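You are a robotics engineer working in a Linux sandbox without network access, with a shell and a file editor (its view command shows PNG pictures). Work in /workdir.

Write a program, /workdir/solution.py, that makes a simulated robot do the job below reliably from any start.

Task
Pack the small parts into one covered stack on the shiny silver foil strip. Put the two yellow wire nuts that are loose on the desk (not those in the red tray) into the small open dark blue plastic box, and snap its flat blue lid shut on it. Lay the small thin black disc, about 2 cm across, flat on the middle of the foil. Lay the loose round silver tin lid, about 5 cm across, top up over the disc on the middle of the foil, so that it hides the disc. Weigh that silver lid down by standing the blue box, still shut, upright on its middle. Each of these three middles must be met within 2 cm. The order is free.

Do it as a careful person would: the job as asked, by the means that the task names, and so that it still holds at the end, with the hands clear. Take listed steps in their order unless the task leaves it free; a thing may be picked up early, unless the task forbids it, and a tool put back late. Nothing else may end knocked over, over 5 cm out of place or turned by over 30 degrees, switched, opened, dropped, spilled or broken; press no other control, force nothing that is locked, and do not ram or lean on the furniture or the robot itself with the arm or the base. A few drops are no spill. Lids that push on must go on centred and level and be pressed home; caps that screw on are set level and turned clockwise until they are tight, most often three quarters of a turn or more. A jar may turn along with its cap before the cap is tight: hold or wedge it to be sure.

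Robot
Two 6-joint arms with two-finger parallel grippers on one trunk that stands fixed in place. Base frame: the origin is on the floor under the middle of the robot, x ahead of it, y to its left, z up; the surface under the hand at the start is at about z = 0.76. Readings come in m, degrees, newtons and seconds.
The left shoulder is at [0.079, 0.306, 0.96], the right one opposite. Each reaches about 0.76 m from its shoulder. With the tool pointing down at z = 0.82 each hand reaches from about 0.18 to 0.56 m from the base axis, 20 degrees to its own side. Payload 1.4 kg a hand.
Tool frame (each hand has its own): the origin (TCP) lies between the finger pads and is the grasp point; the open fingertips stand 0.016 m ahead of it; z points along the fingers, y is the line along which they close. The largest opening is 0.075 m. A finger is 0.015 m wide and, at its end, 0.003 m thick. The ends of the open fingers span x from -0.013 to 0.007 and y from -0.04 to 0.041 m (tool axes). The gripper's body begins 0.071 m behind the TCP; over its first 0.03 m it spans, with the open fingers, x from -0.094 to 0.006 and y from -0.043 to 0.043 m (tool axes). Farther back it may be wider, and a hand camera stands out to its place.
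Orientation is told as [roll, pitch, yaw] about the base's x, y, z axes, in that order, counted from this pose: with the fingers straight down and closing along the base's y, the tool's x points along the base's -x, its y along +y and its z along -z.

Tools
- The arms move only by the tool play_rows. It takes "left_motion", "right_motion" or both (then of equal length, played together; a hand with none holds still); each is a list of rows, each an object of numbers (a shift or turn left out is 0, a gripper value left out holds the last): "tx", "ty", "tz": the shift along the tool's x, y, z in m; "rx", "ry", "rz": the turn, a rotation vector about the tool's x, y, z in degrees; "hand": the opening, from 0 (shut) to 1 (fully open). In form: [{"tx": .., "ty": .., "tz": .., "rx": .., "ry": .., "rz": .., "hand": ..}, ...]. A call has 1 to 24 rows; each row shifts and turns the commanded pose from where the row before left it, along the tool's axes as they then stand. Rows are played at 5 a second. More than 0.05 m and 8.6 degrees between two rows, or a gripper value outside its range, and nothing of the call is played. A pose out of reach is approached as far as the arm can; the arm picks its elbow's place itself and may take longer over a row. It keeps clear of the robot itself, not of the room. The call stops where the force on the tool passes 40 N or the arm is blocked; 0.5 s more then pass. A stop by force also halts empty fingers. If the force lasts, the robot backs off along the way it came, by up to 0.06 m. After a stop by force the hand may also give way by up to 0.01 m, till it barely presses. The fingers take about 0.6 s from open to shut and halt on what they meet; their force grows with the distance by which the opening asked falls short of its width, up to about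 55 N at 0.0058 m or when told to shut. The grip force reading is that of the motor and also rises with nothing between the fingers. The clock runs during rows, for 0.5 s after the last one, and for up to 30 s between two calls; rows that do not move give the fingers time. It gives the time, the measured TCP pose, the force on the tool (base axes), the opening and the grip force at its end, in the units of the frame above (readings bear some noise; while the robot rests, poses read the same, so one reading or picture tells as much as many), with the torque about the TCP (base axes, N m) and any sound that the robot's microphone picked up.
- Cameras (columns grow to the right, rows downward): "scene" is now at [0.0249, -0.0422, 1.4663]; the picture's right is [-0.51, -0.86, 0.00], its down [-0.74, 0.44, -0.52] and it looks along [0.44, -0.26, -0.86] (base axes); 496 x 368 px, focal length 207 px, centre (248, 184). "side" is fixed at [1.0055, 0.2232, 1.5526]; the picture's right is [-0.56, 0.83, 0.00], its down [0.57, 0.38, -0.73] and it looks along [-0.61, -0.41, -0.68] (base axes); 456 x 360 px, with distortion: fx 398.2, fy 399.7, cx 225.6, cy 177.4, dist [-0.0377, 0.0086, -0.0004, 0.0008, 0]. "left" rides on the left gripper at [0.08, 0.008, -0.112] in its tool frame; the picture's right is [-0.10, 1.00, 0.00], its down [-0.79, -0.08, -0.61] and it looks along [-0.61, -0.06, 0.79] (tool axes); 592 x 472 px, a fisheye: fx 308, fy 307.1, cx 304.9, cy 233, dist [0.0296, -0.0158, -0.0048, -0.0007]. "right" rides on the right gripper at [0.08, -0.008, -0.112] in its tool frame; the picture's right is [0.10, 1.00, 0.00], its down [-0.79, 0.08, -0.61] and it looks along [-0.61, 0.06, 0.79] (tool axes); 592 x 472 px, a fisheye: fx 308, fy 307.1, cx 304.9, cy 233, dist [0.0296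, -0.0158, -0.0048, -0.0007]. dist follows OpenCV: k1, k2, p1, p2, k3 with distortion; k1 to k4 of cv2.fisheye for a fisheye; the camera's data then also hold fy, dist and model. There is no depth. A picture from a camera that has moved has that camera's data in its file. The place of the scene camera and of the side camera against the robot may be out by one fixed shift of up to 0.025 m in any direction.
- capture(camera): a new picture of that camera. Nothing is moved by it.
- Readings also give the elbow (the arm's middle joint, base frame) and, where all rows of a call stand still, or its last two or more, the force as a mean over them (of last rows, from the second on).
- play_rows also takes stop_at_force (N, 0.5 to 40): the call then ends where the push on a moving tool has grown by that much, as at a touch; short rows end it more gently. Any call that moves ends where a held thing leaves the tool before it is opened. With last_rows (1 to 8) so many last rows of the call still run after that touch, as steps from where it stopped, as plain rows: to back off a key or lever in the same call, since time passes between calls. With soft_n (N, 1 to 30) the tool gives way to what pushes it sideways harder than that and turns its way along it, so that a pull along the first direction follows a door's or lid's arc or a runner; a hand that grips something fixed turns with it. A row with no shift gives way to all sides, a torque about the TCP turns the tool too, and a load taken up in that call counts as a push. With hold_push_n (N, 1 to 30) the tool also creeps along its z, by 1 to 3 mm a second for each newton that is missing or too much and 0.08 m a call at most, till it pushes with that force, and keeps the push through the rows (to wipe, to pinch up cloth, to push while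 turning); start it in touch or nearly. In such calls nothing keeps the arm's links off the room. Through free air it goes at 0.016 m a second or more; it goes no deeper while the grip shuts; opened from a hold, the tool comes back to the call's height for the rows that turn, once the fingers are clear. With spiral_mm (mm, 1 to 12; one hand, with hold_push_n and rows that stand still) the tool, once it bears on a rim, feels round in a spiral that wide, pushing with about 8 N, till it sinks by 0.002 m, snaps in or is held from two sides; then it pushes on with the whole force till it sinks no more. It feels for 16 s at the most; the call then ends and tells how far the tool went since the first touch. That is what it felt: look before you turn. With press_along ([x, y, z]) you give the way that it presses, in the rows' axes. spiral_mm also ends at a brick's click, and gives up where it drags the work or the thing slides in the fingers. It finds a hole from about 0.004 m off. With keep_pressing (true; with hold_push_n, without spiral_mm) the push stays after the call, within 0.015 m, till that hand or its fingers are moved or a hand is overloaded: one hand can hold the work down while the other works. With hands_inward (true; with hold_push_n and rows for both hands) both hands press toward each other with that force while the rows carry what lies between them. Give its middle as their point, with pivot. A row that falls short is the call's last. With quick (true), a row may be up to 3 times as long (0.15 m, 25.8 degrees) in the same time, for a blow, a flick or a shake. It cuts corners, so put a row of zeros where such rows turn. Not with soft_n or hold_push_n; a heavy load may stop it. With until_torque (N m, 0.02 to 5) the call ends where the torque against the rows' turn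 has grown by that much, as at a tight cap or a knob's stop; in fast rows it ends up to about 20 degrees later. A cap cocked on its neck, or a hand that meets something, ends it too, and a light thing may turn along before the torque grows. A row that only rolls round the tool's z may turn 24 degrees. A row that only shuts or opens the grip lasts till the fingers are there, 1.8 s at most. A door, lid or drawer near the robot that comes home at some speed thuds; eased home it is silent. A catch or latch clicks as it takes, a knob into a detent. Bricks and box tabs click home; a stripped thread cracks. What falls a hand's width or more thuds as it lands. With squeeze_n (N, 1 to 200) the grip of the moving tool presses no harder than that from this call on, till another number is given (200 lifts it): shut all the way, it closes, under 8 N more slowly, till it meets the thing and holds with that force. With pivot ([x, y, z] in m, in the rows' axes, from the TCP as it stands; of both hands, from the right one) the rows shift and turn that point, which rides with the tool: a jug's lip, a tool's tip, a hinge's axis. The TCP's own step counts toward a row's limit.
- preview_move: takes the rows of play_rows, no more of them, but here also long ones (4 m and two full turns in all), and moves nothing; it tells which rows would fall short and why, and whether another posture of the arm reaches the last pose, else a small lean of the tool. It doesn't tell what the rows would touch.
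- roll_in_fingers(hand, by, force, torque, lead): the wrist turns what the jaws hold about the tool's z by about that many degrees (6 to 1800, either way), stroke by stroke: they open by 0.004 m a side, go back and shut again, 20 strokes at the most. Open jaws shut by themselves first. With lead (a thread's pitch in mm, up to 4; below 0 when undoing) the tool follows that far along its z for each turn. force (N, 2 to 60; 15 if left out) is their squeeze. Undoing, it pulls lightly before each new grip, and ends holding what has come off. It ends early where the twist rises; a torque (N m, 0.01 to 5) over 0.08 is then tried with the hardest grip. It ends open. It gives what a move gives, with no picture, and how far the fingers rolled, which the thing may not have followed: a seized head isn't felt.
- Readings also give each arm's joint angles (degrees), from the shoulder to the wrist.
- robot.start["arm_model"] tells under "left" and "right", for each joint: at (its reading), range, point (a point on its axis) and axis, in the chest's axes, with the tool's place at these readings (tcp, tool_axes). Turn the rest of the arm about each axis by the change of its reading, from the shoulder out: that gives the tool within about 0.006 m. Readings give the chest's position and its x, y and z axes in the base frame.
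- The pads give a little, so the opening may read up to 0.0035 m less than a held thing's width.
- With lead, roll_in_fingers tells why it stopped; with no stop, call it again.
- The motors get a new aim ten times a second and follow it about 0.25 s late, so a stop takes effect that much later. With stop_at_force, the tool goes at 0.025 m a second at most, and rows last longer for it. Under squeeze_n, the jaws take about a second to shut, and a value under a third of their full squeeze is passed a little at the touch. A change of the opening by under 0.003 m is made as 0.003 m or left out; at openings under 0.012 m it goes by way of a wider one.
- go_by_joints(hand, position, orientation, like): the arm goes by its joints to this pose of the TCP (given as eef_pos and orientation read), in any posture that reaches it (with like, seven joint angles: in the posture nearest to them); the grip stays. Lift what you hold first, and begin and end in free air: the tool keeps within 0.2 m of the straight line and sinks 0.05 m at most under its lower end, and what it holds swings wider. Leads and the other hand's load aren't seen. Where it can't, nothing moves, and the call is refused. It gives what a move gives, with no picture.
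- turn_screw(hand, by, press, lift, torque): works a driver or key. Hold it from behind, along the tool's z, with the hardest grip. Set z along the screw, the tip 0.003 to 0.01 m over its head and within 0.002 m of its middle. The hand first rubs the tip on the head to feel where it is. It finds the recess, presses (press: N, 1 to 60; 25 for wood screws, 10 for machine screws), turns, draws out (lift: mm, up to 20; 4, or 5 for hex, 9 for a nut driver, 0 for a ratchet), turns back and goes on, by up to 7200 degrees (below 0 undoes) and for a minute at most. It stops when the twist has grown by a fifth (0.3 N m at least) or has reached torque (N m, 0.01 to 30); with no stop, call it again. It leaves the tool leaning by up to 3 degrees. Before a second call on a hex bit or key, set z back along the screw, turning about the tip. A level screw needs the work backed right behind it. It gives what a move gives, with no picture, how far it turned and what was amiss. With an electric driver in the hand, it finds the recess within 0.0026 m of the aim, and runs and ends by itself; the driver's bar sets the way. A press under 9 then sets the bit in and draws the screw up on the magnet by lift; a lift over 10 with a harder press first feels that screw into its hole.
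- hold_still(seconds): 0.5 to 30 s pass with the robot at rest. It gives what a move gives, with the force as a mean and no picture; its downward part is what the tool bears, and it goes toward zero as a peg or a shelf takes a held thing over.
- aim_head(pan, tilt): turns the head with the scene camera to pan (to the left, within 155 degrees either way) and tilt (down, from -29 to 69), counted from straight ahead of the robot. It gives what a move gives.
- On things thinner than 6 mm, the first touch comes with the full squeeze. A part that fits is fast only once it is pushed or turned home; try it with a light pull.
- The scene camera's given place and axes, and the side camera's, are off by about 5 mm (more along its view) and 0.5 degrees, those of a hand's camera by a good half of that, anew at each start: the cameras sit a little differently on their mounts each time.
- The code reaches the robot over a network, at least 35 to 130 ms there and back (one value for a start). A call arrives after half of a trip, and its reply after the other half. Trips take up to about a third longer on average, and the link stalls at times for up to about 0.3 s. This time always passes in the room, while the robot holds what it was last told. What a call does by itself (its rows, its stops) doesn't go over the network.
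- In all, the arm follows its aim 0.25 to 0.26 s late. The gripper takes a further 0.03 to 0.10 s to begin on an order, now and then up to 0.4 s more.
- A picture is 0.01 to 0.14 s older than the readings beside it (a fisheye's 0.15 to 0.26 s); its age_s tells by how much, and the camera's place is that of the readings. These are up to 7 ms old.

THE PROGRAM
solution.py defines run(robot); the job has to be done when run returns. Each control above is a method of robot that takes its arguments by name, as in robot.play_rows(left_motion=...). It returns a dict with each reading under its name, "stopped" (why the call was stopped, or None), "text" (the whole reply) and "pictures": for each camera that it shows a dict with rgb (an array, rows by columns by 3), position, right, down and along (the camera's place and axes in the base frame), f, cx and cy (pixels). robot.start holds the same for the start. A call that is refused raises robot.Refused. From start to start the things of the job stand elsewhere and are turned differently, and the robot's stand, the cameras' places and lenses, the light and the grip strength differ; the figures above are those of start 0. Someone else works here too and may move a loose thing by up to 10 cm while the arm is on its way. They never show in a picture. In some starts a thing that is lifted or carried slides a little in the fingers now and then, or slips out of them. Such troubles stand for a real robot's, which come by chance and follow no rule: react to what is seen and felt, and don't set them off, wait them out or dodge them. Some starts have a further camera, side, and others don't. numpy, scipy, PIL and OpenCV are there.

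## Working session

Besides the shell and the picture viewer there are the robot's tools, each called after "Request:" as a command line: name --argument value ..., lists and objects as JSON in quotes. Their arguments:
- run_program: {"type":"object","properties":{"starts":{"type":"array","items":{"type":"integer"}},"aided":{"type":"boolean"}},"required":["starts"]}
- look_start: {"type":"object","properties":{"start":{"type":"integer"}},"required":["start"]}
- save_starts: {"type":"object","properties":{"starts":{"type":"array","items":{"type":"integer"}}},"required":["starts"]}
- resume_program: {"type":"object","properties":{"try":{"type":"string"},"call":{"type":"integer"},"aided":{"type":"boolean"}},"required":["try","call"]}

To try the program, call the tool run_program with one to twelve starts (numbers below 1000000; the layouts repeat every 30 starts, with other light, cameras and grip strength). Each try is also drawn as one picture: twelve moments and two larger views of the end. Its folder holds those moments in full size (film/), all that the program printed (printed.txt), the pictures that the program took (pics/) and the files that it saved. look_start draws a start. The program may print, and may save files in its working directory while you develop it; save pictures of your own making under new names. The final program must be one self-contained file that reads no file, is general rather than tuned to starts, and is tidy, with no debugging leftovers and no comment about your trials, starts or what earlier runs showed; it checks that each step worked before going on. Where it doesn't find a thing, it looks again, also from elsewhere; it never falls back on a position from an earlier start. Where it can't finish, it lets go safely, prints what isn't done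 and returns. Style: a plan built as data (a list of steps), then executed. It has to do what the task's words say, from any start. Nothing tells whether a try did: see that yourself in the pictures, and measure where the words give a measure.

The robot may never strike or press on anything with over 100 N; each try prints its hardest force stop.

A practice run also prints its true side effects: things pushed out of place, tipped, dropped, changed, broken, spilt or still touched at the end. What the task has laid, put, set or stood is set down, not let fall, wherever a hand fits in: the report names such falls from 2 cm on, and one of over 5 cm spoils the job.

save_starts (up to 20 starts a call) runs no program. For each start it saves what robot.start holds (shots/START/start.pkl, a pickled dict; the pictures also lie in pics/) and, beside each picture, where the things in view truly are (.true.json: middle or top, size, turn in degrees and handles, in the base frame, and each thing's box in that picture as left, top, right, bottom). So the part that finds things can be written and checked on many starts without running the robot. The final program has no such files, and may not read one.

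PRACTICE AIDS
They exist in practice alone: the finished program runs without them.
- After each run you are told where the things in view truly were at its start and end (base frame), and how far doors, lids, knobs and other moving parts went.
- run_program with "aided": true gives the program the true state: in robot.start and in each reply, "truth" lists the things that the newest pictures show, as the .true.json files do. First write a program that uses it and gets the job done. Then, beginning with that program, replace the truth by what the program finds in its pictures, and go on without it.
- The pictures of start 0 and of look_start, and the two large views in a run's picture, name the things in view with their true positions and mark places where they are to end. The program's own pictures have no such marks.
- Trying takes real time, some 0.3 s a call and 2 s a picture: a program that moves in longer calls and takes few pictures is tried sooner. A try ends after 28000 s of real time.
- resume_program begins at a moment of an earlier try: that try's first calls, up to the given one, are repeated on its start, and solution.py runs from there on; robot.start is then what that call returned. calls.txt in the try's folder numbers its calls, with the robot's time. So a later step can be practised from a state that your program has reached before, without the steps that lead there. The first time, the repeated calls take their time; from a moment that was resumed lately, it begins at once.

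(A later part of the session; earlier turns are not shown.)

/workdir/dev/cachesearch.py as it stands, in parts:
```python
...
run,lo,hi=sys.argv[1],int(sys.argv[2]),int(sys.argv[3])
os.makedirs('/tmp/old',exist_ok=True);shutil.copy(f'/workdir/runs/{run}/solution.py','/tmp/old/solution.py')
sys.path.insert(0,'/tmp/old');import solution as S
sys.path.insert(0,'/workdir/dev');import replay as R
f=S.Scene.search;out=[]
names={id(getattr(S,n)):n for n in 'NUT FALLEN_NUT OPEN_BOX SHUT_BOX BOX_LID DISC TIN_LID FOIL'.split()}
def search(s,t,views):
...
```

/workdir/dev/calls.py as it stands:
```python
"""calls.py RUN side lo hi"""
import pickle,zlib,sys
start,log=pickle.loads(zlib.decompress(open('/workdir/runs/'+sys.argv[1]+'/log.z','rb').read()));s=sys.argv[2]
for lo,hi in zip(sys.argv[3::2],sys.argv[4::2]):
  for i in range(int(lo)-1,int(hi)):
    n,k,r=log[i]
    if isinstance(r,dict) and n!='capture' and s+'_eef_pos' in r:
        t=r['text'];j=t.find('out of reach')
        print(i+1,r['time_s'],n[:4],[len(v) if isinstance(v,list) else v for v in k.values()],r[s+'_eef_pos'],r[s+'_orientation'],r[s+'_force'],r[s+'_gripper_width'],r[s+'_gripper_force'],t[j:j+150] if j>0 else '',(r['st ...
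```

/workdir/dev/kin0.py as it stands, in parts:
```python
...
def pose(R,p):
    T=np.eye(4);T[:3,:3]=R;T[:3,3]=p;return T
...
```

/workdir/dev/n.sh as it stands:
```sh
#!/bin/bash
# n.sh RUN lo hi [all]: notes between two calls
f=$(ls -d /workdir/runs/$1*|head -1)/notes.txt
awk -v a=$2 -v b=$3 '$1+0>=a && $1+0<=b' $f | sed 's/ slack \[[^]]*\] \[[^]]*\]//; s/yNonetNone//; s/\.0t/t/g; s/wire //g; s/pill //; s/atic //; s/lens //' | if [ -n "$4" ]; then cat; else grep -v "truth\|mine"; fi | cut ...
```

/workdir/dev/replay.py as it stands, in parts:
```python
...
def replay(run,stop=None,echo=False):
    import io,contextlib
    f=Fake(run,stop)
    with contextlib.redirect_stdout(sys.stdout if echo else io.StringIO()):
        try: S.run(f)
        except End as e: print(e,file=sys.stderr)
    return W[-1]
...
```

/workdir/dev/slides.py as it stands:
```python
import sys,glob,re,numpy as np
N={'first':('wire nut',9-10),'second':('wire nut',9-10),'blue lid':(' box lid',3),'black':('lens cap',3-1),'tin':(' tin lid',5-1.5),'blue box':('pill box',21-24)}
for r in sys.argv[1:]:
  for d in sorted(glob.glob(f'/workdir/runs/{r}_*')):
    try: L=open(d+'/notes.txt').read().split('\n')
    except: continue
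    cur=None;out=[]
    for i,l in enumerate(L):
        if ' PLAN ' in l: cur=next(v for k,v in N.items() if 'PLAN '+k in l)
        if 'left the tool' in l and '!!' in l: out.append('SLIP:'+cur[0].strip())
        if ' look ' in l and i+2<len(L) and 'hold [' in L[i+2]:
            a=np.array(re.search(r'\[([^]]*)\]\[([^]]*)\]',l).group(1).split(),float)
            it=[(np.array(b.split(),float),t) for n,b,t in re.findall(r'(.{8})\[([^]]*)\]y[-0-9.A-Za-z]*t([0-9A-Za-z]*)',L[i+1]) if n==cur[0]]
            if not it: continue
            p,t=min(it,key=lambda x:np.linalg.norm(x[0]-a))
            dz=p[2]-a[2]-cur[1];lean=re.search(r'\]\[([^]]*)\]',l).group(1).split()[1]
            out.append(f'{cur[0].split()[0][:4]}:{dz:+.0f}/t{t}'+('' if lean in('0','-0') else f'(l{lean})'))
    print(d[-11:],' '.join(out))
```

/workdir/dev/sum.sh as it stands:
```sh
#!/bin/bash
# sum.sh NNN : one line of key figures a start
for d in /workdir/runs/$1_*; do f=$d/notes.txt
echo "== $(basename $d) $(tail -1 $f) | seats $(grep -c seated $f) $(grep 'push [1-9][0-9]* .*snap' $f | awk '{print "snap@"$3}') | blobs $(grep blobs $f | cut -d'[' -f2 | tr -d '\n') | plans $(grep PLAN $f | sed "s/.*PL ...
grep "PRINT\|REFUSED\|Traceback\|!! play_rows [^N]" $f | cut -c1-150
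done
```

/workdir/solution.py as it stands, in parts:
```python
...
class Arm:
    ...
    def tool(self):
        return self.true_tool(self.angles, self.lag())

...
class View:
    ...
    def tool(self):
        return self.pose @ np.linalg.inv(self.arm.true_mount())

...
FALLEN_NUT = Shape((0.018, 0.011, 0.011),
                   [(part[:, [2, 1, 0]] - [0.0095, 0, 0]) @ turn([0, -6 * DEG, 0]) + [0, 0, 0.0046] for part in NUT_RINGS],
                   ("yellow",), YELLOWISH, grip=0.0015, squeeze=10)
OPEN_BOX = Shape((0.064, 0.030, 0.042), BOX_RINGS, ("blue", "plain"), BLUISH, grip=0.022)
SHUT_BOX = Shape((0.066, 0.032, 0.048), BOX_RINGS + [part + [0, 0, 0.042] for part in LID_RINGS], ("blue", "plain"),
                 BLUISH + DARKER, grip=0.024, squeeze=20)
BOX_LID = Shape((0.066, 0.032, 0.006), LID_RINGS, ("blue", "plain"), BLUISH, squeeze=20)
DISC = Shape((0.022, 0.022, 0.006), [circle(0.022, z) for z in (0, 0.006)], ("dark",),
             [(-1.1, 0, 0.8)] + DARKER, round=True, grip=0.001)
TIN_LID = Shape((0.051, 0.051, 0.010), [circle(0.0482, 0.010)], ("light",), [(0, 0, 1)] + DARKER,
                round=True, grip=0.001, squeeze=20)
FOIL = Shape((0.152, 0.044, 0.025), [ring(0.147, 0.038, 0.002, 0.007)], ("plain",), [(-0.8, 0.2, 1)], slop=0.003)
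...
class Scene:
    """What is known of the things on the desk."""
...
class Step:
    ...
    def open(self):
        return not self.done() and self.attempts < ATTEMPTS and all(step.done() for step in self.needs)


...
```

Request:
run_program --starts '[47,48,49,50,51,52,53,54]' --aided true

```text
start 47: the program ran to its end; ended at 310 s after 224 calls; force stops 0; side effects: none; picture: runs/026_start47/film.png
truly, at the start (base frame, m): yellow wire nut middle [0.409, -0.131, 0.769], turned 133.0 degrees; blue pill box middle [0.32, -0.101, 0.781], turned -135.0 degrees; yellow wire nut middle [0.433, -0.088, 0.769], turned 37.0 degrees; lens cap middle [0.328, 0.033, 0.763], turned -25.0 degrees; antistatic bag middle [0.208, -0.123, 0.767], its own corners [[0.245, -0.056, 0.761], [0.144, -0.163, 0.76], [0.171, -0.188, 0.771], [0.271, -0.083, 0.774]], 100% lying open; wide screw tin lid middle [0.29, -0.021, 0.765], turned -135.0 degrees; blue pill box lid middle [0.24, -0.212, 0.763], turned -135.0 degrees; screw bag middle [0.413, -0.287, 0.765], its own corners [[0.37, -0.264, 0.765], [0.389, -0.33, 0.764], [0.453, -0.31, 0.765], [0.434, -0.246, 0.766]], 100% lying open; mounting screw middle [0.413, -0.29, 0.763], turned -32.0 degrees; mounting screw middle [0.41, -0.299, 0.762], turned -27.0 degrees; near clamp screw middle [0.458, -0.306, 0.787], turned to 0.0 degrees (shut 720.0, open 0.0); white dimmer knob middle [0.508, -0.259, 0.814], turned to -0.0 degrees (shut 0.0, open 300.0); clamp strap middle [0.467, -0.313, 0.785], slid to 0.0001 (shut 0.002, open 0.0); extension cord middle [0.314, -0.408, 0.766]; white dimmer middle [0.508, -0.259, 0.793], turned -127.0 degrees; long screwdriver middle [0.428, -0.385, 0.771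], turned 22.0 degrees
truly, at the end (base frame, m): yellow wire nut middle [0.202, -0.125, 0.784], turned 134.0 degrees; blue pill box middle [0.213, -0.118, 0.792], turned -150.0 degrees; yellow wire nut middle [0.225, -0.11, 0.784], turned 40.0 degrees; lens cap middle [0.207, -0.116, 0.764], turned -54.0 degrees; antistatic bag middle [0.211, -0.128, 0.763], its own corners [[0.245, -0.059, 0.765], [0.146, -0.166, 0.771], [0.175, -0.193, 0.771], [0.273, -0.086, 0.765]], 100% lying open; wide screw tin lid middle [0.213, -0.12, 0.766], turned 168.0 degrees; extension cord middle [0.314, -0.408, 0.766]; long screwdriver middle [0.428, -0.385, 0.771], turned 22.0 degrees; extension cord middle [0.189, -0.476, 0.764]; wire stripper middle [0.421, -0.422, 0.765], turned 23.0 degrees; wire stripper handle middle [0.408, -0.449, 0.765], turned to 0.0 degrees (shut 0.0, open 18.0); spinner wheel middle [0.408, -0.501, 0.767], turned to -0.0 degrees (shut 0.0, open 360.0); fidget spinner middle [0.408, -0.501, 0.767], turned -31.0 degrees; mounting screw middle [0.41, -0.299, 0.762], turned -27.0 degrees; screw bag middle [0.413, -0.287, 0.765], its own corners [[0.37, -0.264, 0.765], [0.389, -0.33, 0.764], [0.453, -0.31, 0.765], [0.434, -0.246, 0.766]], 100% lying open; mounting screw middle [0.413, -0.29, 0.763], turned -32.0 degrees
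truly, parts that move: near clamp screw turns from 720 (shut) to 0 (open) degrees: 0 at the start, 0 to 0 on the way, 0 at the end; white dimmer knob turns from 0 (shut) to 300 (open) degrees: -0 at the start, -0 to -0 on the way, -0 at the end; clamp strap slides from 2 (shut) to 0 (open) mm: 0.1 at the start, 0.1 to 0.1 on the way, 0.1 at the end; wire stripper handle turns from 0 (shut) to 18 (open) degrees: 0 at the start, 0 to 0 on the way, 0 at the end; spinner wheel turns from 0 (shut) to 360 (open) degrees: -0 at the start, -0 to -0 on the way, -0 at the end; second plate screw turns from 1080 (shut) to 0 (open) degrees: 1080 at the start, 1080 to 1080 on the way, 1080 at the end; first plate screw turns from 1080 (shut) to 0 (open) degrees: 1080 at the start, 1080 to 1080 on the way, 1080 at the end; far clamp screw turns from 720 (shut) to 0 (open) degrees: 0 at the start, 0 to 0 on the way, 0 at the end

start 48: the program ran to its end; ended at 352 s after 262 calls; force stops 0; side effects: none; picture: runs/026_start48/film.png
truly, at the start (base frame, m): yellow wire nut middle [0.299, 0.12, 0.769], turned -27.0 degrees; blue pill box middle [0.335, -0.021, 0.781], turned -90.0 degrees; yellow wire nut middle [0.314, 0.055, 0.769], turned -18.0 degrees; lens cap middle [0.301, 0.182, 0.763], turned 76.0 degrees; antistatic bag middle [0.234, -0.09, 0.767], its own corners [[0.213, -0.016, 0.761], [0.217, -0.164, 0.76], [0.254, -0.162, 0.771], [0.25, -0.017, 0.774]], 100% lying open; wide screw tin lid middle [0.22, 0.04, 0.765], turned -90.0 degrees; blue pill box lid middle [0.32, -0.13, 0.763], turned -90.0 degrees; wide screw tin middle [0.277, 0.286, 0.779], turned -151.0 degrees; loyalty card middle [0.474, 0.114, 0.76], turned -101.0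 degrees; screw bag middle [0.495, -0.061, 0.765], its own corners [[0.448, -0.075, 0.765], [0.509, -0.108, 0.764], [0.54, -0.049, 0.765], [0.481, -0.017, 0.766]], 100% lying open; black patch cable middle [0.433, 0.341, 0.763]; plastic vial middle [0.513, 0.209, 0.764], turned -86.0 degrees; desk display middle [0.516, 0.295, 0.81], turned -34.0 degrees; white dimmer knob middle [0.542, 0.026, 0.814], turned to -0.0 degrees (shut 0.0, open 300.0); white dimmer middle [0.542, 0.026, 0.793], turned -82.0 degrees; extension cord middle [0.51, -0.216, 0.766]
truly, at the end (base frame, m): yellow wire nut middle [0.23, -0.068, 0.779], turned 42.0 degrees; blue pill box middle [0.236, -0.087, 0.791], turned -61.0 degrees; yellow wire nut middle [0.219, -0.07, 0.783], turned 161.0 degrees; lens cap middle [0.239, -0.088, 0.764], turned 86.0 degrees; antistatic bag middle [0.232, -0.087, 0.762], its own corners [[0.212, -0.013, 0.766], [0.211, -0.161, 0.764], [0.249, -0.161, 0.767], [0.251, -0.014, 0.765]], 100% lying open; wide screw tin lid middle [0.236, -0.086, 0.765], turned 178.0 degrees; narrow screw tin lid middle [0.25, 0.5, 0.793], turned -90.0 degrees; narrow screw tin middle [0.25, 0.5, 0.777], turned -90.0 degrees; wide screw tin middle [0.277, 0.286, 0.779], turned -151.0 degrees; black patch cable middle [0.433, 0.341, 0.763]; extension cord middle [0.47, -0.353, 0.764]; patch cable plug middle [0.441, 0.575, 0.763], turned 165.0 degrees; desk display middle [0.516, 0.295, 0.81], turned -34.0 degrees; extension cord socket middle [0.542, -0.443, 0.772], turned 20.0 degrees; blue pill box lid middle [0.236, -0.087, 0.815], turned -61.0 degrees; string light bundle middle [0.496, -0.612, 0.782], turned -78.0 degrees
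truly, parts that move: white dimmer knob turns from 0 (shut) to 300 (open) degrees: -0 at the start, -0 to -0 on the way, -0 at the end; clamp strap slides from 2 (shut) to 0 (open) mm: 0.1 at the start, 0.1 to 0.1 on the way, 0.1 at the end; near clamp screw turns from 720 (shut) to 0 (open) degrees: 0 at the start, 0 to 0 on the way, 0 at the end; second plate screw turns from 1080 (shut) to 0 (open) degrees: 1080 at the start, 1080 to 1080 on the way, 1080 at the end; first plate screw turns from 1080 (shut) to 0 (open) degrees: 1080 at the start, 1080 to 1080 on the way, 1080 at the end
Setback: the fingers missed the black disc

start 49: the program ran to its end; ended at 356 s after 251 calls; force stops 0; side effects: none; picture: runs/026_start49/film.png
truly, at the start (base frame, m): yellow wire nut middle [0.375, 0.302, 0.769], turned -41.0 degrees; blue pill box middle [0.334, -0.023, 0.781], turned -90.0 degrees; yellow wire nut middle [0.297, 0.032, 0.769], turned -160.0 degrees; lens cap middle [0.276, 0.183, 0.763], turned -13.0 degrees; antistatic bag middle [0.234, -0.09, 0.767], its own corners [[0.213, -0.016, 0.761], [0.217, -0.164, 0.76], [0.254, -0.162, 0.771], [0.25, -0.017, 0.774]], 100% lying open; wide screw tin lid middle [0.22, 0.04, 0.765], turned -90.0 degrees; narrow screw tin lid middle [0.25, 0.5, 0.793], turned -90.0 degrees; narrow screw tin middle [0.25, 0.5, 0.777], turned -90.0 degrees; blue pill box lid middle [0.32, -0.13, 0.763], turned -90.0 degrees; wide screw tin middle [0.249, 0.352, 0.779], turned 121.0 degrees; screw bag middle [0.495, -0.061, 0.765], its own corners [[0.448, -0.075, 0.765], [0.509, -0.108, 0.764], [0.54, -0.049, 0.765], [0.481, -0.017, 0.766]], 100% lying open; white dimmer knob middle [0.542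, 0.026, 0.814], turned to -0.0 degrees (shut 0.0, open 300.0); patch cable plug middle [0.441, 0.575, 0.763], turned 165.0 degrees; white dimmer middle [0.542, 0.026, 0.793], turned -82.0 degrees; loyalty card middle [0.474, 0.114, 0.76], turned -101.0 degrees; black patch cable middle [0.433, 0.341, 0.763]
truly, at the end (base frame, m): yellow wire nut middle [0.229, -0.066, 0.783], turned -88.0 degrees; blue pill box middle [0.237, -0.089, 0.791], turned -61.0 degrees; yellow wire nut middle [0.22, -0.071, 0.783], turned -135.0 degrees; lens cap middle [0.238, -0.087, 0.764], turned -47.0 degrees; antistatic bag middle [0.239, -0.088, 0.762], its own corners [[0.217, -0.015, 0.767], [0.219, -0.161, 0.764], [0.258, -0.161, 0.766], [0.256, -0.015, 0.767]], 100% lying open; wide screw tin lid middle [0.237, -0.089, 0.765], turned -180.0 degrees; narrow screw tin lid middle [0.25, 0.5, 0.793], turned -90.0 degrees; wide screw tin middle [0.249, 0.352, 0.779], turned 121.0 degrees; narrow screw tin middle [0.25, 0.5, 0.777], turned -90.0 degrees; black patch cable middle [0.433, 0.341, 0.763]; extension cord middle [0.47, -0.353, 0.764]; patch cable plug middle [0.441, 0.575, 0.763], turned 165.0 degrees; desk display middle [0.516, 0.295, 0.81], turned -34.0 degrees; extension cord socket middle [0.542, -0.443, 0.772], turned 20.0 degrees; blue pill box lid middle [0.237, -0.089, 0.815], turned -60.0 degrees; string light bundle middle [0.496, -0.612, 0.782], turned -78.0 degrees
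truly, parts that move: white dimmer knob turns from 0 (shut) to 300 (open) degrees: -0 at the start, -0 to -0 on the way, -0 at the end; near clamp screw turns from 720 (shut) to 0 (open) degrees: 0 at the start, 0 to 0 on the way, 0 at the end; clamp strap slides from 2 (shut) to 0 (open) mm: 0.1 at the start, 0.1 to 0.1 on the way, 0.1 at the end; second plate screw turns from 1080 (shut) to 0 (open) degrees: 1080 at the start, 1080 to 1080 on the way, 1080 at the end; first plate screw turns from 1080 (shut) to 0 (open) degrees: 1080 at the start, 1080 to 1080 on the way, 1080 at the end
Setback: the fingers missed the second wire nut

start 50: the program ran to its end; ended at 325 s after 226 calls; force stops 0; side effects: none; picture: runs/026_start50/film.png
truly, at the start (base frame, m): yellow wire nut middle [0.258, 0.184, 0.769], turned -99.0 degrees; blue pill box middle [0.345, -0.033, 0.781], turned -90.0 degrees; yellow wire nut middle [0.246, 0.048, 0.769], turned 177.0 degrees; lens cap middle [0.293, -0.067, 0.763], turned 70.0 degrees; antistatic bag middle [0.234, -0.14, 0.767], its own corners [[0.213, -0.066, 0.761], [0.217, -0.214, 0.76], [0.254, -0.212, 0.771], [0.25, -0.067, 0.774]], 100% lying open; wide screw tin lid middle [0.22, -0.01, 0.765], turned -90.0 degrees; blue pill box lid middle [0.32, -0.18, 0.763], turned -90.0 degrees; screw bag middle [0.495, -0.111, 0.765], its own corners [[0.448, -0.125, 0.765], [0.509, -0.158, 0.764], [0.54, -0.099, 0.765], [0.481, -0.067, 0.766]], 100% lying open; white dimmer knob middle [0.542, -0.024, 0.814], turned to -0.0 degrees (shut 0.0, open 300.0); loyalty card middle [0.474, 0.064, 0.76], turned -101.0 degrees; white dimmer middle [0.542, -0.024, 0.793], turned -82.0 degrees; white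 metal box middle [0.543, -0.032, 0.78], turned -82.0 degrees; wide screw tin middle [0.306, 0.365, 0.779], turned -176.0 degrees; black patch cable middle [0.433, 0.291, 0.763]; plastic vial middle [0.513, 0.159, 0.764], turned -86.0 degrees; desk display middle [0.516, 0.245, 0.81], turned -34.0 degrees
truly, at the end (base frame, m): yellow wire nut middle [0.225, -0.135, 0.783], turned -85.0 degrees; blue pill box middle [0.238, -0.138, 0.791], turned -15.0 degrees; yellow wire nut middle [0.255, -0.143, 0.783], turned -139.0 degrees; lens cap middle [0.235, -0.137, 0.764], turned 174.0 degrees; antistatic bag middle [0.237, -0.138, 0.762], its own corners [[0.214, -0.065, 0.765], [0.216, -0.212, 0.765], [0.255, -0.211, 0.767], [0.253, -0.065, 0.766]], 100% lying open; wide screw tin lid middle [0.236, -0.137, 0.765], turned -135.0 degrees; narrow screw tin lid middle [0.25, 0.45, 0.793], turned -90.0 degrees; narrow screw tin middle [0.25, 0.45, 0.777], turned -90.0 degrees; wide screw tin middle [0.306, 0.365, 0.779], turned -176.0 degrees; extension cord middle [0.47, -0.403, 0.764]; black patch cable middle [0.433, 0.291, 0.763]; patch cable plug middle [0.441, 0.525, 0.763], turned 165.0 degrees; blue pill box lid middle [0.238, -0.138, 0.815], turned -14.0 degrees; extension cord middle [0.51, -0.266, 0.766]; desk display middle [0.516, 0.245, 0.81], turned -34.0 degrees; extension cord socket middle [0.542, -0.493, 0.772], turned 20.0 degrees
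truly, parts that move: white dimmer knob turns from 0 (shut) to 300 (open) degrees: -0 at the start, -0 to -0 on the way, -0 at the end; clamp strap slides from 2 (shut) to 0 (open) mm: 0.1 at the start, 0.1 to 0.1 on the way, 0.1 at the end; near clamp screw turns from 720 (shut) to 0 (open) degrees: 0 at the start, 0 to 0 on the way, 0 at the end; first plate screw turns from 1080 (shut) to 0 (open) degrees: 1080 at the start, 1080 to 1080 on the way, 1080 at the end; far clamp screw turns from 720 (shut) to 0 (open) degrees: 0 at the start, 0 to 0 on the way, 0 at the end; second plate screw turns from 1080 (shut) to 0 (open) degrees: 1080 at the start, 1080 to 1080 on the way, 1080 at the end

start 51: the program ran to its end; ended at 592 s after 383 calls; force stops 1, the hardest at 40 N; side effects: none; picture: runs/026_start51/film.png
truly, at the start (base frame, m): yellow wire nut middle [0.342, 0.475, 0.769], turned -106.0 degrees; blue pill box middle [0.362, 0.133, 0.781], turned -90.0 degrees; yellow wire nut middle [0.341, 0.374, 0.769], turned -170.0 degrees; lens cap middle [0.301, 0.229, 0.763], turned 170.0 degrees; antistatic bag middle [0.234, 0.06, 0.767], its own corners [[0.213, 0.134, 0.761], [0.217, -0.014, 0.76], [0.254, -0.012, 0.771], [0.25, 0.133, 0.774]], 100% lying open; wide screw tin lid middle [0.22, 0.19, 0.765], turned -90.0 degrees; wide screw tin middle [0.143, 0.538, 0.779], turned -92.0 degrees; blue pill box lid middle [0.32, 0.02, 0.763], turned -90.0 degrees; narrow screw tin lid middle [0.25, 0.65, 0.793], turned -90.0 degrees; narrow screw tin middle [0.25, 0.65, 0.777], turned -90.0 degrees; screw bag middle [0.495, 0.089, 0.765], its own corners [[0.448, 0.075, 0.765], [0.509, 0.042, 0.764], [0.54, 0.101,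 0.765], [0.481, 0.133, 0.766]], 100% lying open; extension cord middle [0.51, -0.066, 0.766]; long screwdriver middle [0.574, 0.03, 0.771], turned 67.0 degrees; black patch cable middle [0.433, 0.491, 0.763]; white dimmer knob middle [0.542, 0.176, 0.814], turned to -0.0 degrees (shut 0.0, open 300.0); extension cord middle [0.47, -0.203, 0.764]
truly, at the end (base frame, m): yellow wire nut middle [0.363, 0.148, 0.773], turned 134.0 degrees; blue pill box middle [0.362, 0.134, 0.781], turned -91.0 degrees; yellow wire nut middle [0.363, 0.12, 0.773], turned 85.0 degrees; lens cap middle [0.24, 0.063, 0.764], turned 109.0 degrees; antistatic bag middle [0.239, 0.06, 0.762], its own corners [[0.22, 0.134, 0.768], [0.215, -0.012, 0.762], [0.254, -0.013, 0.767], [0.259, 0.132, 0.767]], 100% lying open; wide screw tin lid middle [0.236, 0.059, 0.765], turned -131.0 degrees; wide screw tin middle [0.143, 0.538, 0.779], turned -92.0 degrees; black patch cable middle [0.433, 0.491, 0.763]; string light bundle middle [0.496, -0.462, 0.782], turned -78.0 degrees; narrow screw tin lid middle [0.25, 0.65, 0.793], turned -90.0 degrees; desk display middle [0.516, 0.445, 0.81], turned -34.0 degrees; narrow screw tin middle [0.25, 0.65, 0.777], turned -90.0 degrees; plastic vial middle [0.513, 0.359, 0.764], turned -86.0 degrees; loyalty card middle [0.474, 0.264, 0.76], turned -101.0 degrees; blue pill box lid middle [0.362, 0.134, 0.805], turned -91.0 degrees; short screwdriver middle [0.44, -0.668, 0.769], turned -82.0 degrees
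truly, parts that move: white dimmer knob turns from 0 (shut) to 300 (open) degrees: -0 at the start, -0 to -0 on the way, -0 at the end; clamp strap slides from 2 (shut) to 0 (open) mm: 0.1 at the start, 0.1 to 0.1 on the way, 0.1 at the end; wire stripper handle turns from 0 (shut) to 18 (open) degrees: 0 at the start, 0 to 0 on the way, 0 at the end; spinner wheel turns from 0 (shut) to 360 (open) degrees: -0 at the start, -0 to -0 on the way, -0 at the end; near clamp screw turns from 720 (shut) to 0 (open) degrees: 0 at the start, 0 to 0 on the way, 0 at the end; first plate screw turns from 1080 (shut) to 0 (open) degrees: 1080 at the start, 1080 to 1080 on the way, 1080 at the end; far clamp screw turns from 720 (shut) to 0 (open) degrees: 0 at the start, 0 to 0 on the way, 0 at the end; second plate screw turns from 1080 (shut) to 0 (open) degrees: 1080 at the start, 1080 to 1080 on the way, 1080 at the end
Setback: the left arm was stopped: stopped in row 9 (left hand): the force on the tool passed its limit at 40 N (the readings are from after the stop); the commanded pose is now the measured one
Setback: the black disc is not where it was
Setback: the black disc was not found
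Setback: the black disc was not found
Not done: the black disc is not in its place
Not done: the tin lid is not in its place
Not done: the blue box is not in its place

start 52: the program ran to its end; ended at 315 s after 226 calls; force stops 0; side effects: none; picture: runs/026_start52/film.png
truly, at the start (base frame, m): yellow wire nut middle [0.277, 0.181, 0.769], turned -165.0 degrees; blue pill box middle [0.316, -0.047, 0.781], turned -90.0 degrees; yellow wire nut middle [0.233, 0.067, 0.769], turned 151.0 degrees; lens cap middle [0.314, 0.18, 0.763], turned 84.0 degrees; antistatic bag middle [0.234, -0.14, 0.767], its own corners [[0.213, -0.066, 0.761], [0.217, -0.214, 0.76], [0.254, -0.212, 0.771], [0.25, -0.067, 0.774]], 100% lying open; wide screw tin lid middle [0.22, -0.01, 0.765], turned -90.0 degrees; wide screw tin middle [0.21, 0.295, 0.779], turned 30.0 degrees; blue pill box lid middle [0.32, -0.18, 0.763], turned -90.0 degrees; black patch cable middle [0.433, 0.291, 0.763]; desk display middle [0.516, 0.245, 0.81], turned -34.0 degrees; loyalty card middle [0.474, 0.064, 0.76], turned -101.0 degrees; plastic vial middle [0.513, 0.158, 0.764], turned -86.0 degrees; screw bag middle [0.495, -0.111, 0.765], its own corners [[0.448, -0.125, 0.765], [0.509, -0.158, 0.764], [0.54, -0.099, 0.765], [0.481, -0.067, 0.766]], 100% lying open; narrow screw tin lid middle [0.25, 0.45, 0.793], turned -90.0 degrees; white dimmer knob middle [0.542, -0.024, 0.814], turned to -0.0 degrees (shut 0.0, open 300.0); narrow screw tin middle [0.25, 0.45, 0.777], turned -90.0 degrees
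truly, at the end (base frame, m): yellow wire nut middle [0.242, -0.129, 0.783], turned 91.0 degrees; blue pill box middle [0.233, -0.137, 0.791], turned -135.0 degrees; yellow wire nut middle [0.223, -0.149, 0.783], turned 79.0 degrees; lens cap middle [0.235, -0.138, 0.764], turned 83.0 degrees; antistatic bag middle [0.236, -0.139, 0.762], its own corners [[0.214, -0.065, 0.765], [0.215, -0.212, 0.764], [0.254, -0.212, 0.767], [0.253, -0.066, 0.766]], 100% lying open; wide screw tin lid middle [0.232, -0.138, 0.765], turned -36.0 degrees; narrow screw tin lid middle [0.25, 0.45, 0.793], turned -90.0 degrees; narrow screw tin middle [0.25, 0.45, 0.777], turned -90.0 degrees; wide screw tin middle [0.21, 0.295, 0.779], turned 30.0 degrees; black patch cable middle [0.433, 0.291, 0.763]; extension cord middle [0.47, -0.403, 0.764]; patch cable plug middle [0.441, 0.525, 0.763], turned 165.0 degrees; blue pill box lid middle [0.233, -0.137, 0.815], turned -135.0 degrees; desk display middle [0.516, 0.245, 0.81], turned -34.0 degrees; extension cord middle [0.51, -0.266, 0.766]; extension cord socket middle [0.542, -0.494, 0.772], turned 20.0 degrees
truly, parts that move: white dimmer knob turns from 0 (shut) to 300 (open) degrees: -0 at the start, -0 to -0 on the way, -0 at the end; second plate screw turns from 1080 (shut) to 0 (open) degrees: 1080 at the start, 1080 to 1080 on the way, 1080 at the end; near clamp screw turns from 720 (shut) to 0 (open) degrees: 0 at the start, 0 to 0 on the way, 0 at the end; first plate screw turns from 1080 (shut) to 0 (open) degrees: 1080 at the start, 1080 to 1080 on the way, 1080 at the end; clamp strap slides from 2 (shut) to 0 (open) mm: 0.1 at the start, 0.1 to 0.1 on the way, 0.1 at the end

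start 53: the program ran to its end; ended at 307 s after 219 calls; force stops 0; side effects: none; picture: runs/026_start53/film.png
truly, at the start (base frame, m): yellow wire nut middle [0.285, 0.035, 0.769], turned 48.0 degrees; blue pill box middle [0.375, -0.059, 0.781], turned -90.0 degrees; yellow wire nut middle [0.315, 0.157, 0.769], turned -48.0 degrees; lens cap middle [0.288, 0.121, 0.763], turned -179.0 degrees; antistatic bag middle [0.234, -0.14, 0.767], its own corners [[0.213, -0.066, 0.761], [0.217, -0.214, 0.76], [0.254, -0.212, 0.771], [0.25, -0.067, 0.774]], 100% lying open; wide screw tin lid middle [0.22, -0.01, 0.765], turned -90.0 degrees; blue pill box lid middle [0.32, -0.18, 0.763], turned -90.0 degrees; wide screw tin middle [0.351, 0.332, 0.779], turned 175.0 degrees; screw bag middle [0.495, -0.111, 0.765], its own corners [[0.448, -0.125, 0.765], [0.509, -0.158, 0.764], [0.54, -0.099, 0.765], [0.481, -0.067, 0.766]], 100% lying open; black patch cable middle [0.433, 0.291, 0.763]; white dimmer knob middle [0.542, -0.024, 0.814], turned to -0.0 degrees (shut 0.0, open 300.0); white dimmer middle [0.542, -0.024, 0.793], turned -82.0 degrees; desk display middle [0.516, 0.245, 0.81], turned -34.0 degrees; loyalty card middle [0.474, 0.064, 0.76], turned -101.0 degrees; plastic vial middle [0.513, 0.159, 0.764], turned -86.0 degrees; white metal box middle [0.543, -0.032, 0.78], turned -82.0 degrees
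truly, at the end (base frame, m): yellow wire nut middle [0.226, -0.157, 0.783], turned 33.0 degrees; blue pill box middle [0.236, -0.144, 0.791], turned -136.0 degrees; yellow wire nut middle [0.246, -0.135, 0.783], turned -154.0 degrees; lens cap middle [0.23, -0.133, 0.764], turned 112.0 degrees; antistatic bag middle [0.236, -0.139, 0.762], its own corners [[0.212, -0.067, 0.767], [0.218, -0.213, 0.764], [0.257, -0.212, 0.766], [0.251, -0.066, 0.767]], 100% lying open; wide screw tin lid middle [0.235, -0.142, 0.765], turned -42.0 degrees; narrow screw tin lid middle [0.25, 0.45, 0.793], turned -90.0 degrees; narrow screw tin middle [0.25, 0.45, 0.777], turned -90.0 degrees; wide screw tin middle [0.351, 0.332, 0.779], turned 175.0 degrees; black patch cable middle [0.433, 0.291, 0.763]; patch cable plug middle [0.441, 0.525, 0.763], turned 165.0 degrees; extension cord middle [0.47, -0.403, 0.764]; blue pill box lid middle [0.236, -0.144, 0.815], turned -137.0 degrees; desk display middle [0.516, 0.245, 0.81], turned -34.0 degrees; extension cord middle [0.51, -0.266, 0.766]; extension cord socket middle [0.542, -0.493, 0.772], turned 20.0 degrees
truly, parts that move: white dimmer knob turns from 0 (shut) to 300 (open) degrees: -0 at the start, -0 to -0 on the way, -0 at the end; clamp strap slides from 2 (shut) to 0 (open) mm: 0.1 at the start, 0.1 to 0.1 on the way, 0.1 at the end; second plate screw turns from 1080 (shut) to 0 (open) degrees: 1080 at the start, 1080 to 1080 on the way, 1080 at the end; near clamp screw turns from 720 (shut) to 0 (open) degrees: 0 at the start, 0 to 0 on the way, 0 at the end; first plate screw turns from 1080 (shut) to 0 (open) degrees: 1080 at the start, 1080 to 1080 on the way, 1080 at the end

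start 54: the program ran to its end; ended at 306 s after 220 calls; force stops 0; side effects: none; picture: runs/026_start54/film.png
truly, at the start (base frame, m): yellow wire nut middle [0.239, 0.171, 0.769], turned -33.0 degrees; blue pill box middle [0.318, -0.041, 0.781], turned -90.0 degrees; yellow wire nut middle [0.362, 0.017, 0.769], turned 45.0 degrees; lens cap middle [0.285, 0.116, 0.763], turned -78.0 degrees; antistatic bag middle [0.234, -0.14, 0.767], its own corners [[0.213, -0.066, 0.761], [0.217, -0.214, 0.76], [0.254, -0.212, 0.771], [0.25, -0.067, 0.774]], 100% lying open; wide screw tin lid middle [0.22, -0.01, 0.765], turned -90.0 degrees; blue pill box lid middle [0.32, -0.18, 0.763], turned -90.0 degrees; screw bag middle [0.495, -0.111, 0.765], its own corners [[0.448, -0.125, 0.765], [0.509, -0.158, 0.764], [0.54, -0.099, 0.765], [0.481, -0.067, 0.766]], 100% lying open; black patch cable middle [0.433, 0.291, 0.763]; wide screw tin middle [0.311, 0.372, 0.779], turned -109.0 degrees; white dimmer knob middle [0.542, -0.024, 0.814], turned to -0.0 degrees (shut 0.0, open 300.0); loyalty card middle [0.474, 0.064, 0.76], turned -101.0 degrees; desk display middle [0.516, 0.245, 0.81], turned -34.0 degrees; white dimmer middle [0.542, -0.024, 0.793], turned -82.0 degrees; plastic vial middle [0.513, 0.158, 0.764], turned -86.0 degrees; white metal box middle [0.543, -0.032, 0.78], turned -82.0 degrees
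truly, at the end (base frame, m): yellow wire nut middle [0.249, -0.127, 0.783], turned -138.0 degrees; blue pill box middle [0.241, -0.135, 0.791], turned -133.0 degrees; yellow wire nut middle [0.232, -0.145, 0.783], turned -74.0 degrees; lens cap middle [0.246, -0.145, 0.764], turned -85.0 degrees; antistatic bag middle [0.239, -0.143, 0.763], its own corners [[0.216, -0.07, 0.765], [0.218, -0.216, 0.766], [0.257, -0.216, 0.766], [0.255, -0.07, 0.766]], 100% lying open; wide screw tin lid middle [0.239, -0.137, 0.765], turned -75.0 degrees; narrow screw tin lid middle [0.25, 0.45, 0.793], turned -90.0 degrees; narrow screw tin middle [0.25, 0.45, 0.777], turned -90.0 degrees; wide screw tin middle [0.311, 0.372, 0.779], turned -109.0 degrees; extension cord middle [0.47, -0.403, 0.764]; black patch cable middle [0.433, 0.291, 0.763]; patch cable plug middle [0.441, 0.525, 0.763], turned 165.0 degrees; blue pill box lid middle [0.241, -0.135, 0.815], turned -133.0 degrees; extension cord middle [0.51, -0.266, 0.766]; extension cord socket middle [0.542, -0.494, 0.772], turned 20.0 degrees; desk display middle [0.516, 0.245, 0.81], turned -34.0 degrees
truly, parts that move: white dimmer knob turns from 0 (shut) to 300 (open) degrees: -0 at the start, -0 to -0 on the way, -0 at the end; clamp strap slides from 2 (shut) to 0 (open) mm: 0.1 at the start, 0.1 to 0.1 on the way, 0.1 at the end; second plate screw turns from 1080 (shut) to 0 (open) degrees: 1080 at the start, 1080 to 1080 on the way, 1080 at the end; near clamp screw turns from 720 (shut) to 0 (open) degrees: 0 at the start, 0 to 0 on the way, 0 at the end; first plate screw turns from 1080 (shut) to 0 (open) degrees: 1080 at the start, 1080 to 1080 on the way, 1080 at the end
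```

```bash
cd /workdir && dev/sum.sh 026 | cut -c1-260; python3 dev/slides.py 026 | grep -i "slip\|:-[5-9]"; dev/n.sh 026_start51 165 228 a | cut -c1-220 | head -60
```

```text
== 026_start47  224 real 385 cpu 36 | seats 1 snap@16 | blobs 108]111 122] | plans n:r0(0.0) n:r0(0.0) lid:r0(0.1) disc:r0(0.0) tin:r0(0.1) box:r0(0.0) 
== 026_start48  262 real 418 cpu 39 | seats 1 snap@16 | blobs 109]110 188] | plans n:r0(0.0) n:r12(0.8) lid:r0(0.3) disc:l0(0.0) disc:l0(0.3) tin:l0(1.3) box:l0(0.2) 
 171 PRINT Setback: the fingers missed the black disc
== 026_start49  251 real 428 cpu 37 | seats 1 snap@16 | blobs 87]97 92] | plans n:l0(0.2) n:l12(0.8) n:l0(0.6) lid:r0(0.3) disc:l0(0.0) tin:l0(1.3) box:l0(0.2) 
 104 PRINT Setback: the fingers missed the second wire nut
== 026_start50  226 real 404 cpu 35 | seats 1 snap@16 | blobs 83]95 82] | plans n:l0(0.0) n:l0(0.0) lid:r0(0.4) disc:l0(1.5) tin:l0(1.3) box:l0(0.2) 
== 026_start51  383 real 656 cpu 74 | seats 1 snap@16 | blobs 86]111  85] | plans n:l0(0.0) n:l0(0.0) lid:l0(0.2) disc:l0(0.0) tin:l0(1.1) 
 195 !! play_rows stopped in row 9 (left hand): the force on the tool passed its limit at 40 N (the readings are from after the stop); the commanded p
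 195 PRINT Setback: the left arm was stopped: stopped in row 9 (left hand): the force on the tool passed its limit at 40 N (the readings are from afte
 196 !! play_rows stopped in row 3 (left hand): the held thing left the tool; the commanded pose is now the measured one None
 201 PRINT Setback: the black disc is not where it was
 297 PRINT Setback: the black disc was not found
 382 PRINT Setback: the black disc was not found
 383 PRINT Not done: the black disc is not in its place
 383 PRINT Not done: the tin lid is not in its place
 383 PRINT Not done: the blue box is not in its place
== 026_start52  226 real 399 cpu 36 | seats 1 snap@16 | blobs 89]124  93] | plans n:l0(0.0) n:l0(0.0) lid:r0(0.4) disc:l0(0.0) tin:r0(1.2) box:r0(0.2) 
== 026_start53  219 real 371 cpu 36 | seats 1 snap@16 | blobs 93]  1   1 113 120] | plans n:l0(0.0) n:r0(0.0) lid:r0(0.4) disc:r0(0.4) tin:r-12(1.9) box:r0(0.3) 
== 026_start54  220 real 379 cpu 37 | seats 1 snap@16 | blobs 86]95 88] | plans n:l0(0.0) n:l0(0.2) lid:r0(0.4) disc:r0(0.0) tin:r0(1.2) box:r0(0.2) 
026_start51 wire:+1/t1 wire:+2/t0 box:-5/t0 lens:+1/t0 tin:-8/t1 SLIP:tin lid tin:-36/t0
 166 look left [260 47 797][-30 -0] box:0.85 foil:0.93
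 166      truth nut[363 148 773]y134t0 box[362 134 781]y-91t0 nut[363 120 773]y85t0 cap[259 43 800]y156t0 bag[234 60 767]  tin lid[220 190 765]y-90t0  box lid[362 134 805]y-91t0
 166      mine  box[362.1 137.5 760.0]y89.1 foil[235.2 63.5 760.0]y91.7 hold [-3.9 0.0 16.3][-0.0 179.9 0.1]
 167 release [235 64 761][-60 -0] 1.0
 171 lowered err [1.0 -1.1 1.3] [0.02 0.22] F [-0.7, 0.2, 2.5]
 172 grip 0.03 -> 0.0299
 176 look left [236 62 820][-60 -0] box:0.87 disc:0.94 foil:0.96
 176      truth nut[363 148 773]y134t0 box[362 134 781]y-91t0 nut[363 120 773]y85t0 cap[236 60 765]y124t3 bag[235 59 764]  tin lid[220 190 765]y-90t0  box lid[362 134 805]y-91t0
 176      mine  box[361.9 138.1 760.0]y89.6 disc[235.6 63.0 761.0]y-60.0 foil[233.1 59.6 760.0]y90.1 
 177 grip 0.071 -> 0.0714
 179 PLAN tin lid Over ('left', '[219 193 761][-15 0]', 0.051, 1.1)
 182 look left [219 193 820][-15 0] lid:0.94 disc:0.95 foil:0.95
 182      truth nut[363 148 773]y134t0 box[362 134 781]y-91t0 nut[363 120 773]y85t0 cap[236 60 765]y124t3 bag[235 59 764]  tin lid[220 190 765]y-90t0  box lid[362 134 805]y-91t0
 182      mine  lid[219.3 193.2 760.0]y0.0 disc[236.0 62.6 761.0]y-60.0 foil[232.0 61.8 760.0]y91.2 
 186 lowered err [-1.4 0.5 -0.4] [-0.24 -0.32] F [2.1, -0.7, -1.2]
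 187 grip 0 -> 0.0491
 188 release [232 62 762][-45 0] 1.1
 192 look left [257 41 798][-45 0] box:0.84 disc:0.87 foil:0.94
 192      truth nut[363 148 773]y134t0 box[362 134 781]y-91t0 nut[363 120 773]y85t0 cap[236 60 765]y124t3 bag[235 59 764]  tin lid[257 39 793]y-122t1  box lid[362 134 805]y-91t0
 192      mine  box[361.8 137.5 760.0]y89.9 disc[235.3 62.9 761.0]y-60.0 foil[232.7 61.0 760.0]y89.7 hold [-3.2 0.0 16.7][0.0 -179.8 0.6]
 193 release [233 61 762][-45 0] 1.1
 195 !! play_rows stopped in row 9 (left hand): the force on the tool passed its limit at 40 N (the readings are from after the stop); the commanded pose is now the measured one None
 195 PRINT Setback: the left arm was stopped: stopped in row 9 (left hand): the force on the tool passed its limit at 40 N (the readings are from after the stop); the commanded pose is now the measured one
 196 !! play_rows stopped in row 3 (left hand): the held thing left the tool; the commanded pose is now the measured one None
 198 release [233 61 762][-90 0] 1.2
 201 look left [235 33 798][-90 0] disc:0.0?
 201      truth nut[363 148 773]y134t0 box[362 134 781]y-91t0 nut[363 120 773]y85t0 cap[240 63 764]y109t1 bag[239 60 762]  tin lid[236 59 765]y-131t0  box lid[362 134 805]y-91t0
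 201      mine   hold [-3.2 0.0 16.7][0.0 -179.8 0.6]
 201 PRINT Setback: the black disc is not where it was
 203 grip 0.075 -> 0.075
 206 look left [263 20 870][-28 0] box:0.91 foil:0.91
 206      truth nut[363 148 773]y134t0 box[362 134 781]y-91t0 nut[363 120 773]y85t0 cap[240 63 764]y109t1 bag[239 60 762]  tin lid[236 59 765]y-131t0  box lid[362 134 805]y-91t0
 206      mine  box[361.8 138.2 760.0]y89.9 foil[237.0 63.9 760.0]y88.4 
 209 look left [254 43 870][27 0] box:0.93 foil:0.91
 209      truth nut[363 148 773]y134t0 box[362 134 781]y-91t0 nut[363 120 773]y85t0 cap[240 63 764]y109t1 bag[239 60 762]  tin lid[236 59 765]y-131t0  box lid[362 134 805]y-91t0
 209      mine  box[362.1 137.6 760.0]y90.0 foil[236.7 63.9 760.0]y88.5 
 212 look left [239 14 870][-83 0] foil:0.91
 212      truth nut[363 148 773]y134t0 box[362 134 781]y-91t0 nut[363 120 773]y85t0 cap[240 63 764]y109t1 bag[239 60 762]  tin lid[236 59 765]y-131t0  box lid[362 134 805]y-91t0
 212      mine  foil[237.7 66.5 760.0]y88.7 
 212 search tin lid 3 True ('[236 62 761]', False)
 215 look left [262 49 870][-27 0] box:0.92 lid:0.71 foil:0.95
 215      truth nut[363 148 773]y134t0 box[362 134 781]y-91t0 nut[363 120 773]y85t0 cap[240 63 764]y109t1 bag[239 60 762]  tin lid[236 59 765]y-131t0  box lid[362 134 805]y-91t0
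 215      mine  box[362.2 137.9 760.0]y90.2 lid[236.6 62.1 761.0]y88.7 foil[237.2 63.9 760.0]y88.4 
 218 look left [253 72 870][28 0] box:0.91 lid:0.84 foil:0.96
 218      truth nut[363 148 773]y134t0 box[362 134 781]y-91t0 nut[363 120 773]y85t0 cap[240 63 764]y109t1 bag[239 60 762]  tin lid[236 59 765]y-131t0  box lid[362 134 805]y-91t0
 218      mine  box[361.7 137.7 760.0]y90.0 lid[236.0 62.6 761.0]y88.7 foil[236.5 64.1 760.0]y88.5 
 221 look left [238 43 870][-82 0] box:0.85 lid:0.75 foil:0.95
 221      truth nut[363 148 773]y134t0 box[362 134 781]y-91t0 nut[363 120 773]y85t0 cap[240 63 764]y109t1 bag[239 60 762]  tin lid[236 59 765]y-131t0  box lid[362 134 805]y-91t0
 221      mine  box[361.8 138.0 760.0]y89.9 lid[236.3 61.8 761.0]y88.7 foil[237.6 62.8 760.0]y88.6 
 221 search black disc 3 False False
 224 look left [316 22 870][-27 0] box:0.9 lid:0.87
 224      truth nut[363 148 773]y134t0 box[362 134 781]y-91t0 nut[363 120 773]y85t0 cap[240 63 764]y109t1 bag[239 60 762]  tin lid[236 59 765]y-131t0  box lid[362 134 805]y-91t0
 224      mine  box[361.8 137.9 760.0]y89.7 lid[236.3 63.0 761.0]y88.7 
 224 search black disc 4 False False
 227 look left [200 81 870][-27 0] lid:0.85 foil:0.92
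 227      truth nut[363 148 773]y134t0 box[362 134 781]y-91t0 nut[363 120 773]y85t0 cap[240 63 764]y109t1 bag[239 60 762]  tin lid[236 59 765]y-131t0  box lid[362 134 805]y-91t0
 227      mine  lid[235.8 62.0 761.0]y88.7 foil[235.6 63.2 760.0]y88.2 
 227 search black disc 5 False False
```

```bash
cd /workdir && python3 dev/calls.py 026_start51 left 186 198; python3 dev/calls.py 026_start51 left 133 148 | cut -c1-130; dev/n.sh 026_start51 128 150 a | grep -v truth | cut -c1-200; dev/n.sh 026_start54 180 200 | grep look;  dev/n.sh 026_start50 180 205 | grep look
```

```text
186 250.4 play [2] [0.2135, 0.1887, 0.7765] [-1.1, -0.3, -13.8] [2.1, -0.7, -1.2] 0.0714 0.0   
187 252.7 play [1, 20] [0.2143, 0.1881, 0.7767] [-1.5, -0.8, -13.7] [-3.2, 0.2, 0.6] 0.0491 16.6   
189 254.3 play [4] [0.215, 0.1884, 0.813] [-1.1, -0.8, -13.6] [-0.1, 0.6, -2.2] 0.0491 16.1   
190 257.4 play [10] [0.2495, 0.0373, 0.8129] [-1.6, -1.4, -43.6] [-1.3, 2.7, -0.6] 0.0488 17.1   
191 258.4 hold [0.5] [0.2495, 0.0372, 0.8129] [-1.6, -1.4, -43.6] [-2.3, 3.3, -0.1] 0.0488 16.9   
194 259.9 play [3] [0.2265, 0.0557, 0.8129] [-1.2, -1.2, -43.3] [2.9, -2.5, 0.4] 0.0488 16.8   
195 262.8 play [9] [0.2287, 0.057, 0.7844] [-1.0, -1.6, -43.7] [4.1, 3.2, 2.6] 0.0488 17.1  stopped in row 9 (le 
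196 265.7 play [3] [0.2271, 0.0585, 0.8197] [-1.0, -1.0, -43.7] [1.5, -1.4, -0.6] 0.0187 0.1  stopped in row 3 (le 
197 266.4 go_b ['left', 3, 3, 7] [0.2274, 0.0587, 0.8198] [-1.0, -1.0, -43.6] [-0.5, -0.8, -0.3] 0.006 0.0   
133 186.2 play [2] [0.3149, 0.0198, 0.778] [0.2, -1.6, -88.1] [-2.1, 3.7, 0.7] 0.0517 0.1   
134 188.3 play [1, 20] [0.315, 0.0196, 0.7778] [0.1, -1.5, -88.0] [-2.6, 2.1, 1.2] 0.0315 15.9   
136 189.8 play [2] [0.315, 0.0215, 0.7886] [-0.2, -1.4, -88.3] [0.4, -1.3, -2.5] 0.0315 15.3   
137 193.0 play [13] [0.4073, 0.1066, 0.8272] [-0.8, -0.8, -28.7] [5.0, -2.4, -1.1] 0.0315 15.3   
138 194.0 hold [0.5] [0.4073, 0.1066, 0.8272] [-0.8, -0.8, -28.7] [4.6, -3.4, -1.0] 0.0315 16.1   
141 197.5 play [13] [0.36, 0.1329, 0.8317] [0.4, -1.0, -88.4] [3.9, -2.1, -0.5] 0.0315 16.2   
142 198.5 play [2] [0.3608, 0.1347, 0.8246] [0.6, -1.4, -88.4] [0.0, -0.3, 1.1] 0.0315 16.1   
143 199.4 play [2] [0.3607, 0.1359, 0.82] [0.6, -1.4, -88.3] [0.1, -0.4, 2.0] 0.0315 16.0   
144 200.4 play [2] [0.3603, 0.1371, 0.8213] [0.3, -1.2, -88.7] [-5.1, 2.6, -0.5] 0.0315 16.0   
145 201.4 play [2] [0.3593, 0.135, 0.8195] [0.2, -1.4, -88.7] [-3.1, 1.3, 1.6] 0.0315 16.0   
146 202.7 play [4] [0.3591, 0.1346, 0.8182] [0.1, -1.6, -88.6] [-2.9, 2.6, 7.2] 0.0315 15.7   
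147 204.1 play [4] [0.3585, 0.1344, 0.8165] [0.2, -1.6, -88.7] [1.0, 0.9, 15.0] 0.0315 16.1   snap
148 205.4 play [4] [0.359, 0.1347, 0.8183] [0.6, -1.3, -88.7] [0.7, 0.3, 1.3] 0.0315 15.6   
 130 look left [320 24 820][-90 0] lid:0.96 foil:0.78
 130      mine  lid[320.2 23.9 760.0]y90.3 foil[236.5 63.7 760.0]y92.0 
 133 lowered err [-0.9 -0.6 0.9] [0.18 -0.05] F [-2.1, 3.7, 0.7]
 134 grip 0 -> 0.0315
 135 release [362 136 803][-90 -0] 0.4
 139 look left [409 108 815][-30 -0] box:0.78
 139      mine  box[362.1 136.8 760.0]y89.6 hold [-3.6 0.5 16.7][-179.8 -0.5 -0.2]
 140 release [362 137 803][-90 -0] 0.4
 145 seated [-0.3 -0.4 1.1] [-0.10 0.18]
 146 push 8 [-0.34 -0.49 -0.15] [-2.9, 2.6, 7.2] None
 147 !! play_rows None snap
 147 push 16 [-1.26 -1.34 -1.86] [1.0, 0.9, 15.0] snap
 148 push 1 [-0.74 -1.06 -0.07] [0.7, 0.3, 1.3] None
 149 grip 0.04 -> 0.0405
 180 look right [217 -19 820][30 0] lid:0.94 disc:0.95 foil:0.92
 188 look right [252 -121 797][45 -0] disc:0.95 foil:0.96
 196 look right [228 -145 820][45 -0] lid:0.72 foil:0.97
 183 look left [220 -8 820][0 0] lid:0.93 disc:0.94 foil:0.92
 191 look left [263 -128 798][15 -0] disc:0.98 foil:0.94
 201 look left [233 -135 820][-45 -0] box:0.93 lid:0.62 foil:0.96
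```

```bash
cd /workdir && cat > dev/cachehold.py <<'E'
"""cache the views taken with a load, using the run's own solution.py"""
import sys,pickle,os
run=sys.argv[1]
sys.path.insert(0,f'/workdir/runs/{run}');sys.dont_write_bytecode=True;import solution as S
sys.path.insert(0,'/workdir/dev');import replay as R
f=S.Scene.update_hold;out=[]
names={id(getattr(S,n)):n for n in 'NUT FALLEN_NUT OPEN_BOX SHUT_BOX BOX_LID DISC TIN_LID FOIL'.split()}
def uh(s,w):
    out.append(dict(call=len(S._LOG),shape=names[id(s.hold.thing.shape)],view={k:v for k,v in vars(w).items() if k not in('arm','grain','bare')},tool=w.tool(),hold=s.hold.pose.copy(),truth=S._ROB[0].truth,things=[(t.name,t.pose) for t in s.things]))
    return f(s,w)
S.Scene.update_hold=uh
R.replay('/workdir/runs/'+run)
os.makedirs('/workdir/build/hold',exist_ok=True)
pickle.dump([o for o in out if o['shape'] in('TIN_LID','DISC','BOX_LID')],open(f'/workdir/build/hold/{run}.pkl','wb'))
E
ls -d runs/026_* runs/025_* runs/020_start6 | xargs -n1 basename | timeout 570 xargs -P2 -n1 python3 dev/cachehold.py 2>&1 | tail; ls build/hold | wc -l
```

```text
17
```

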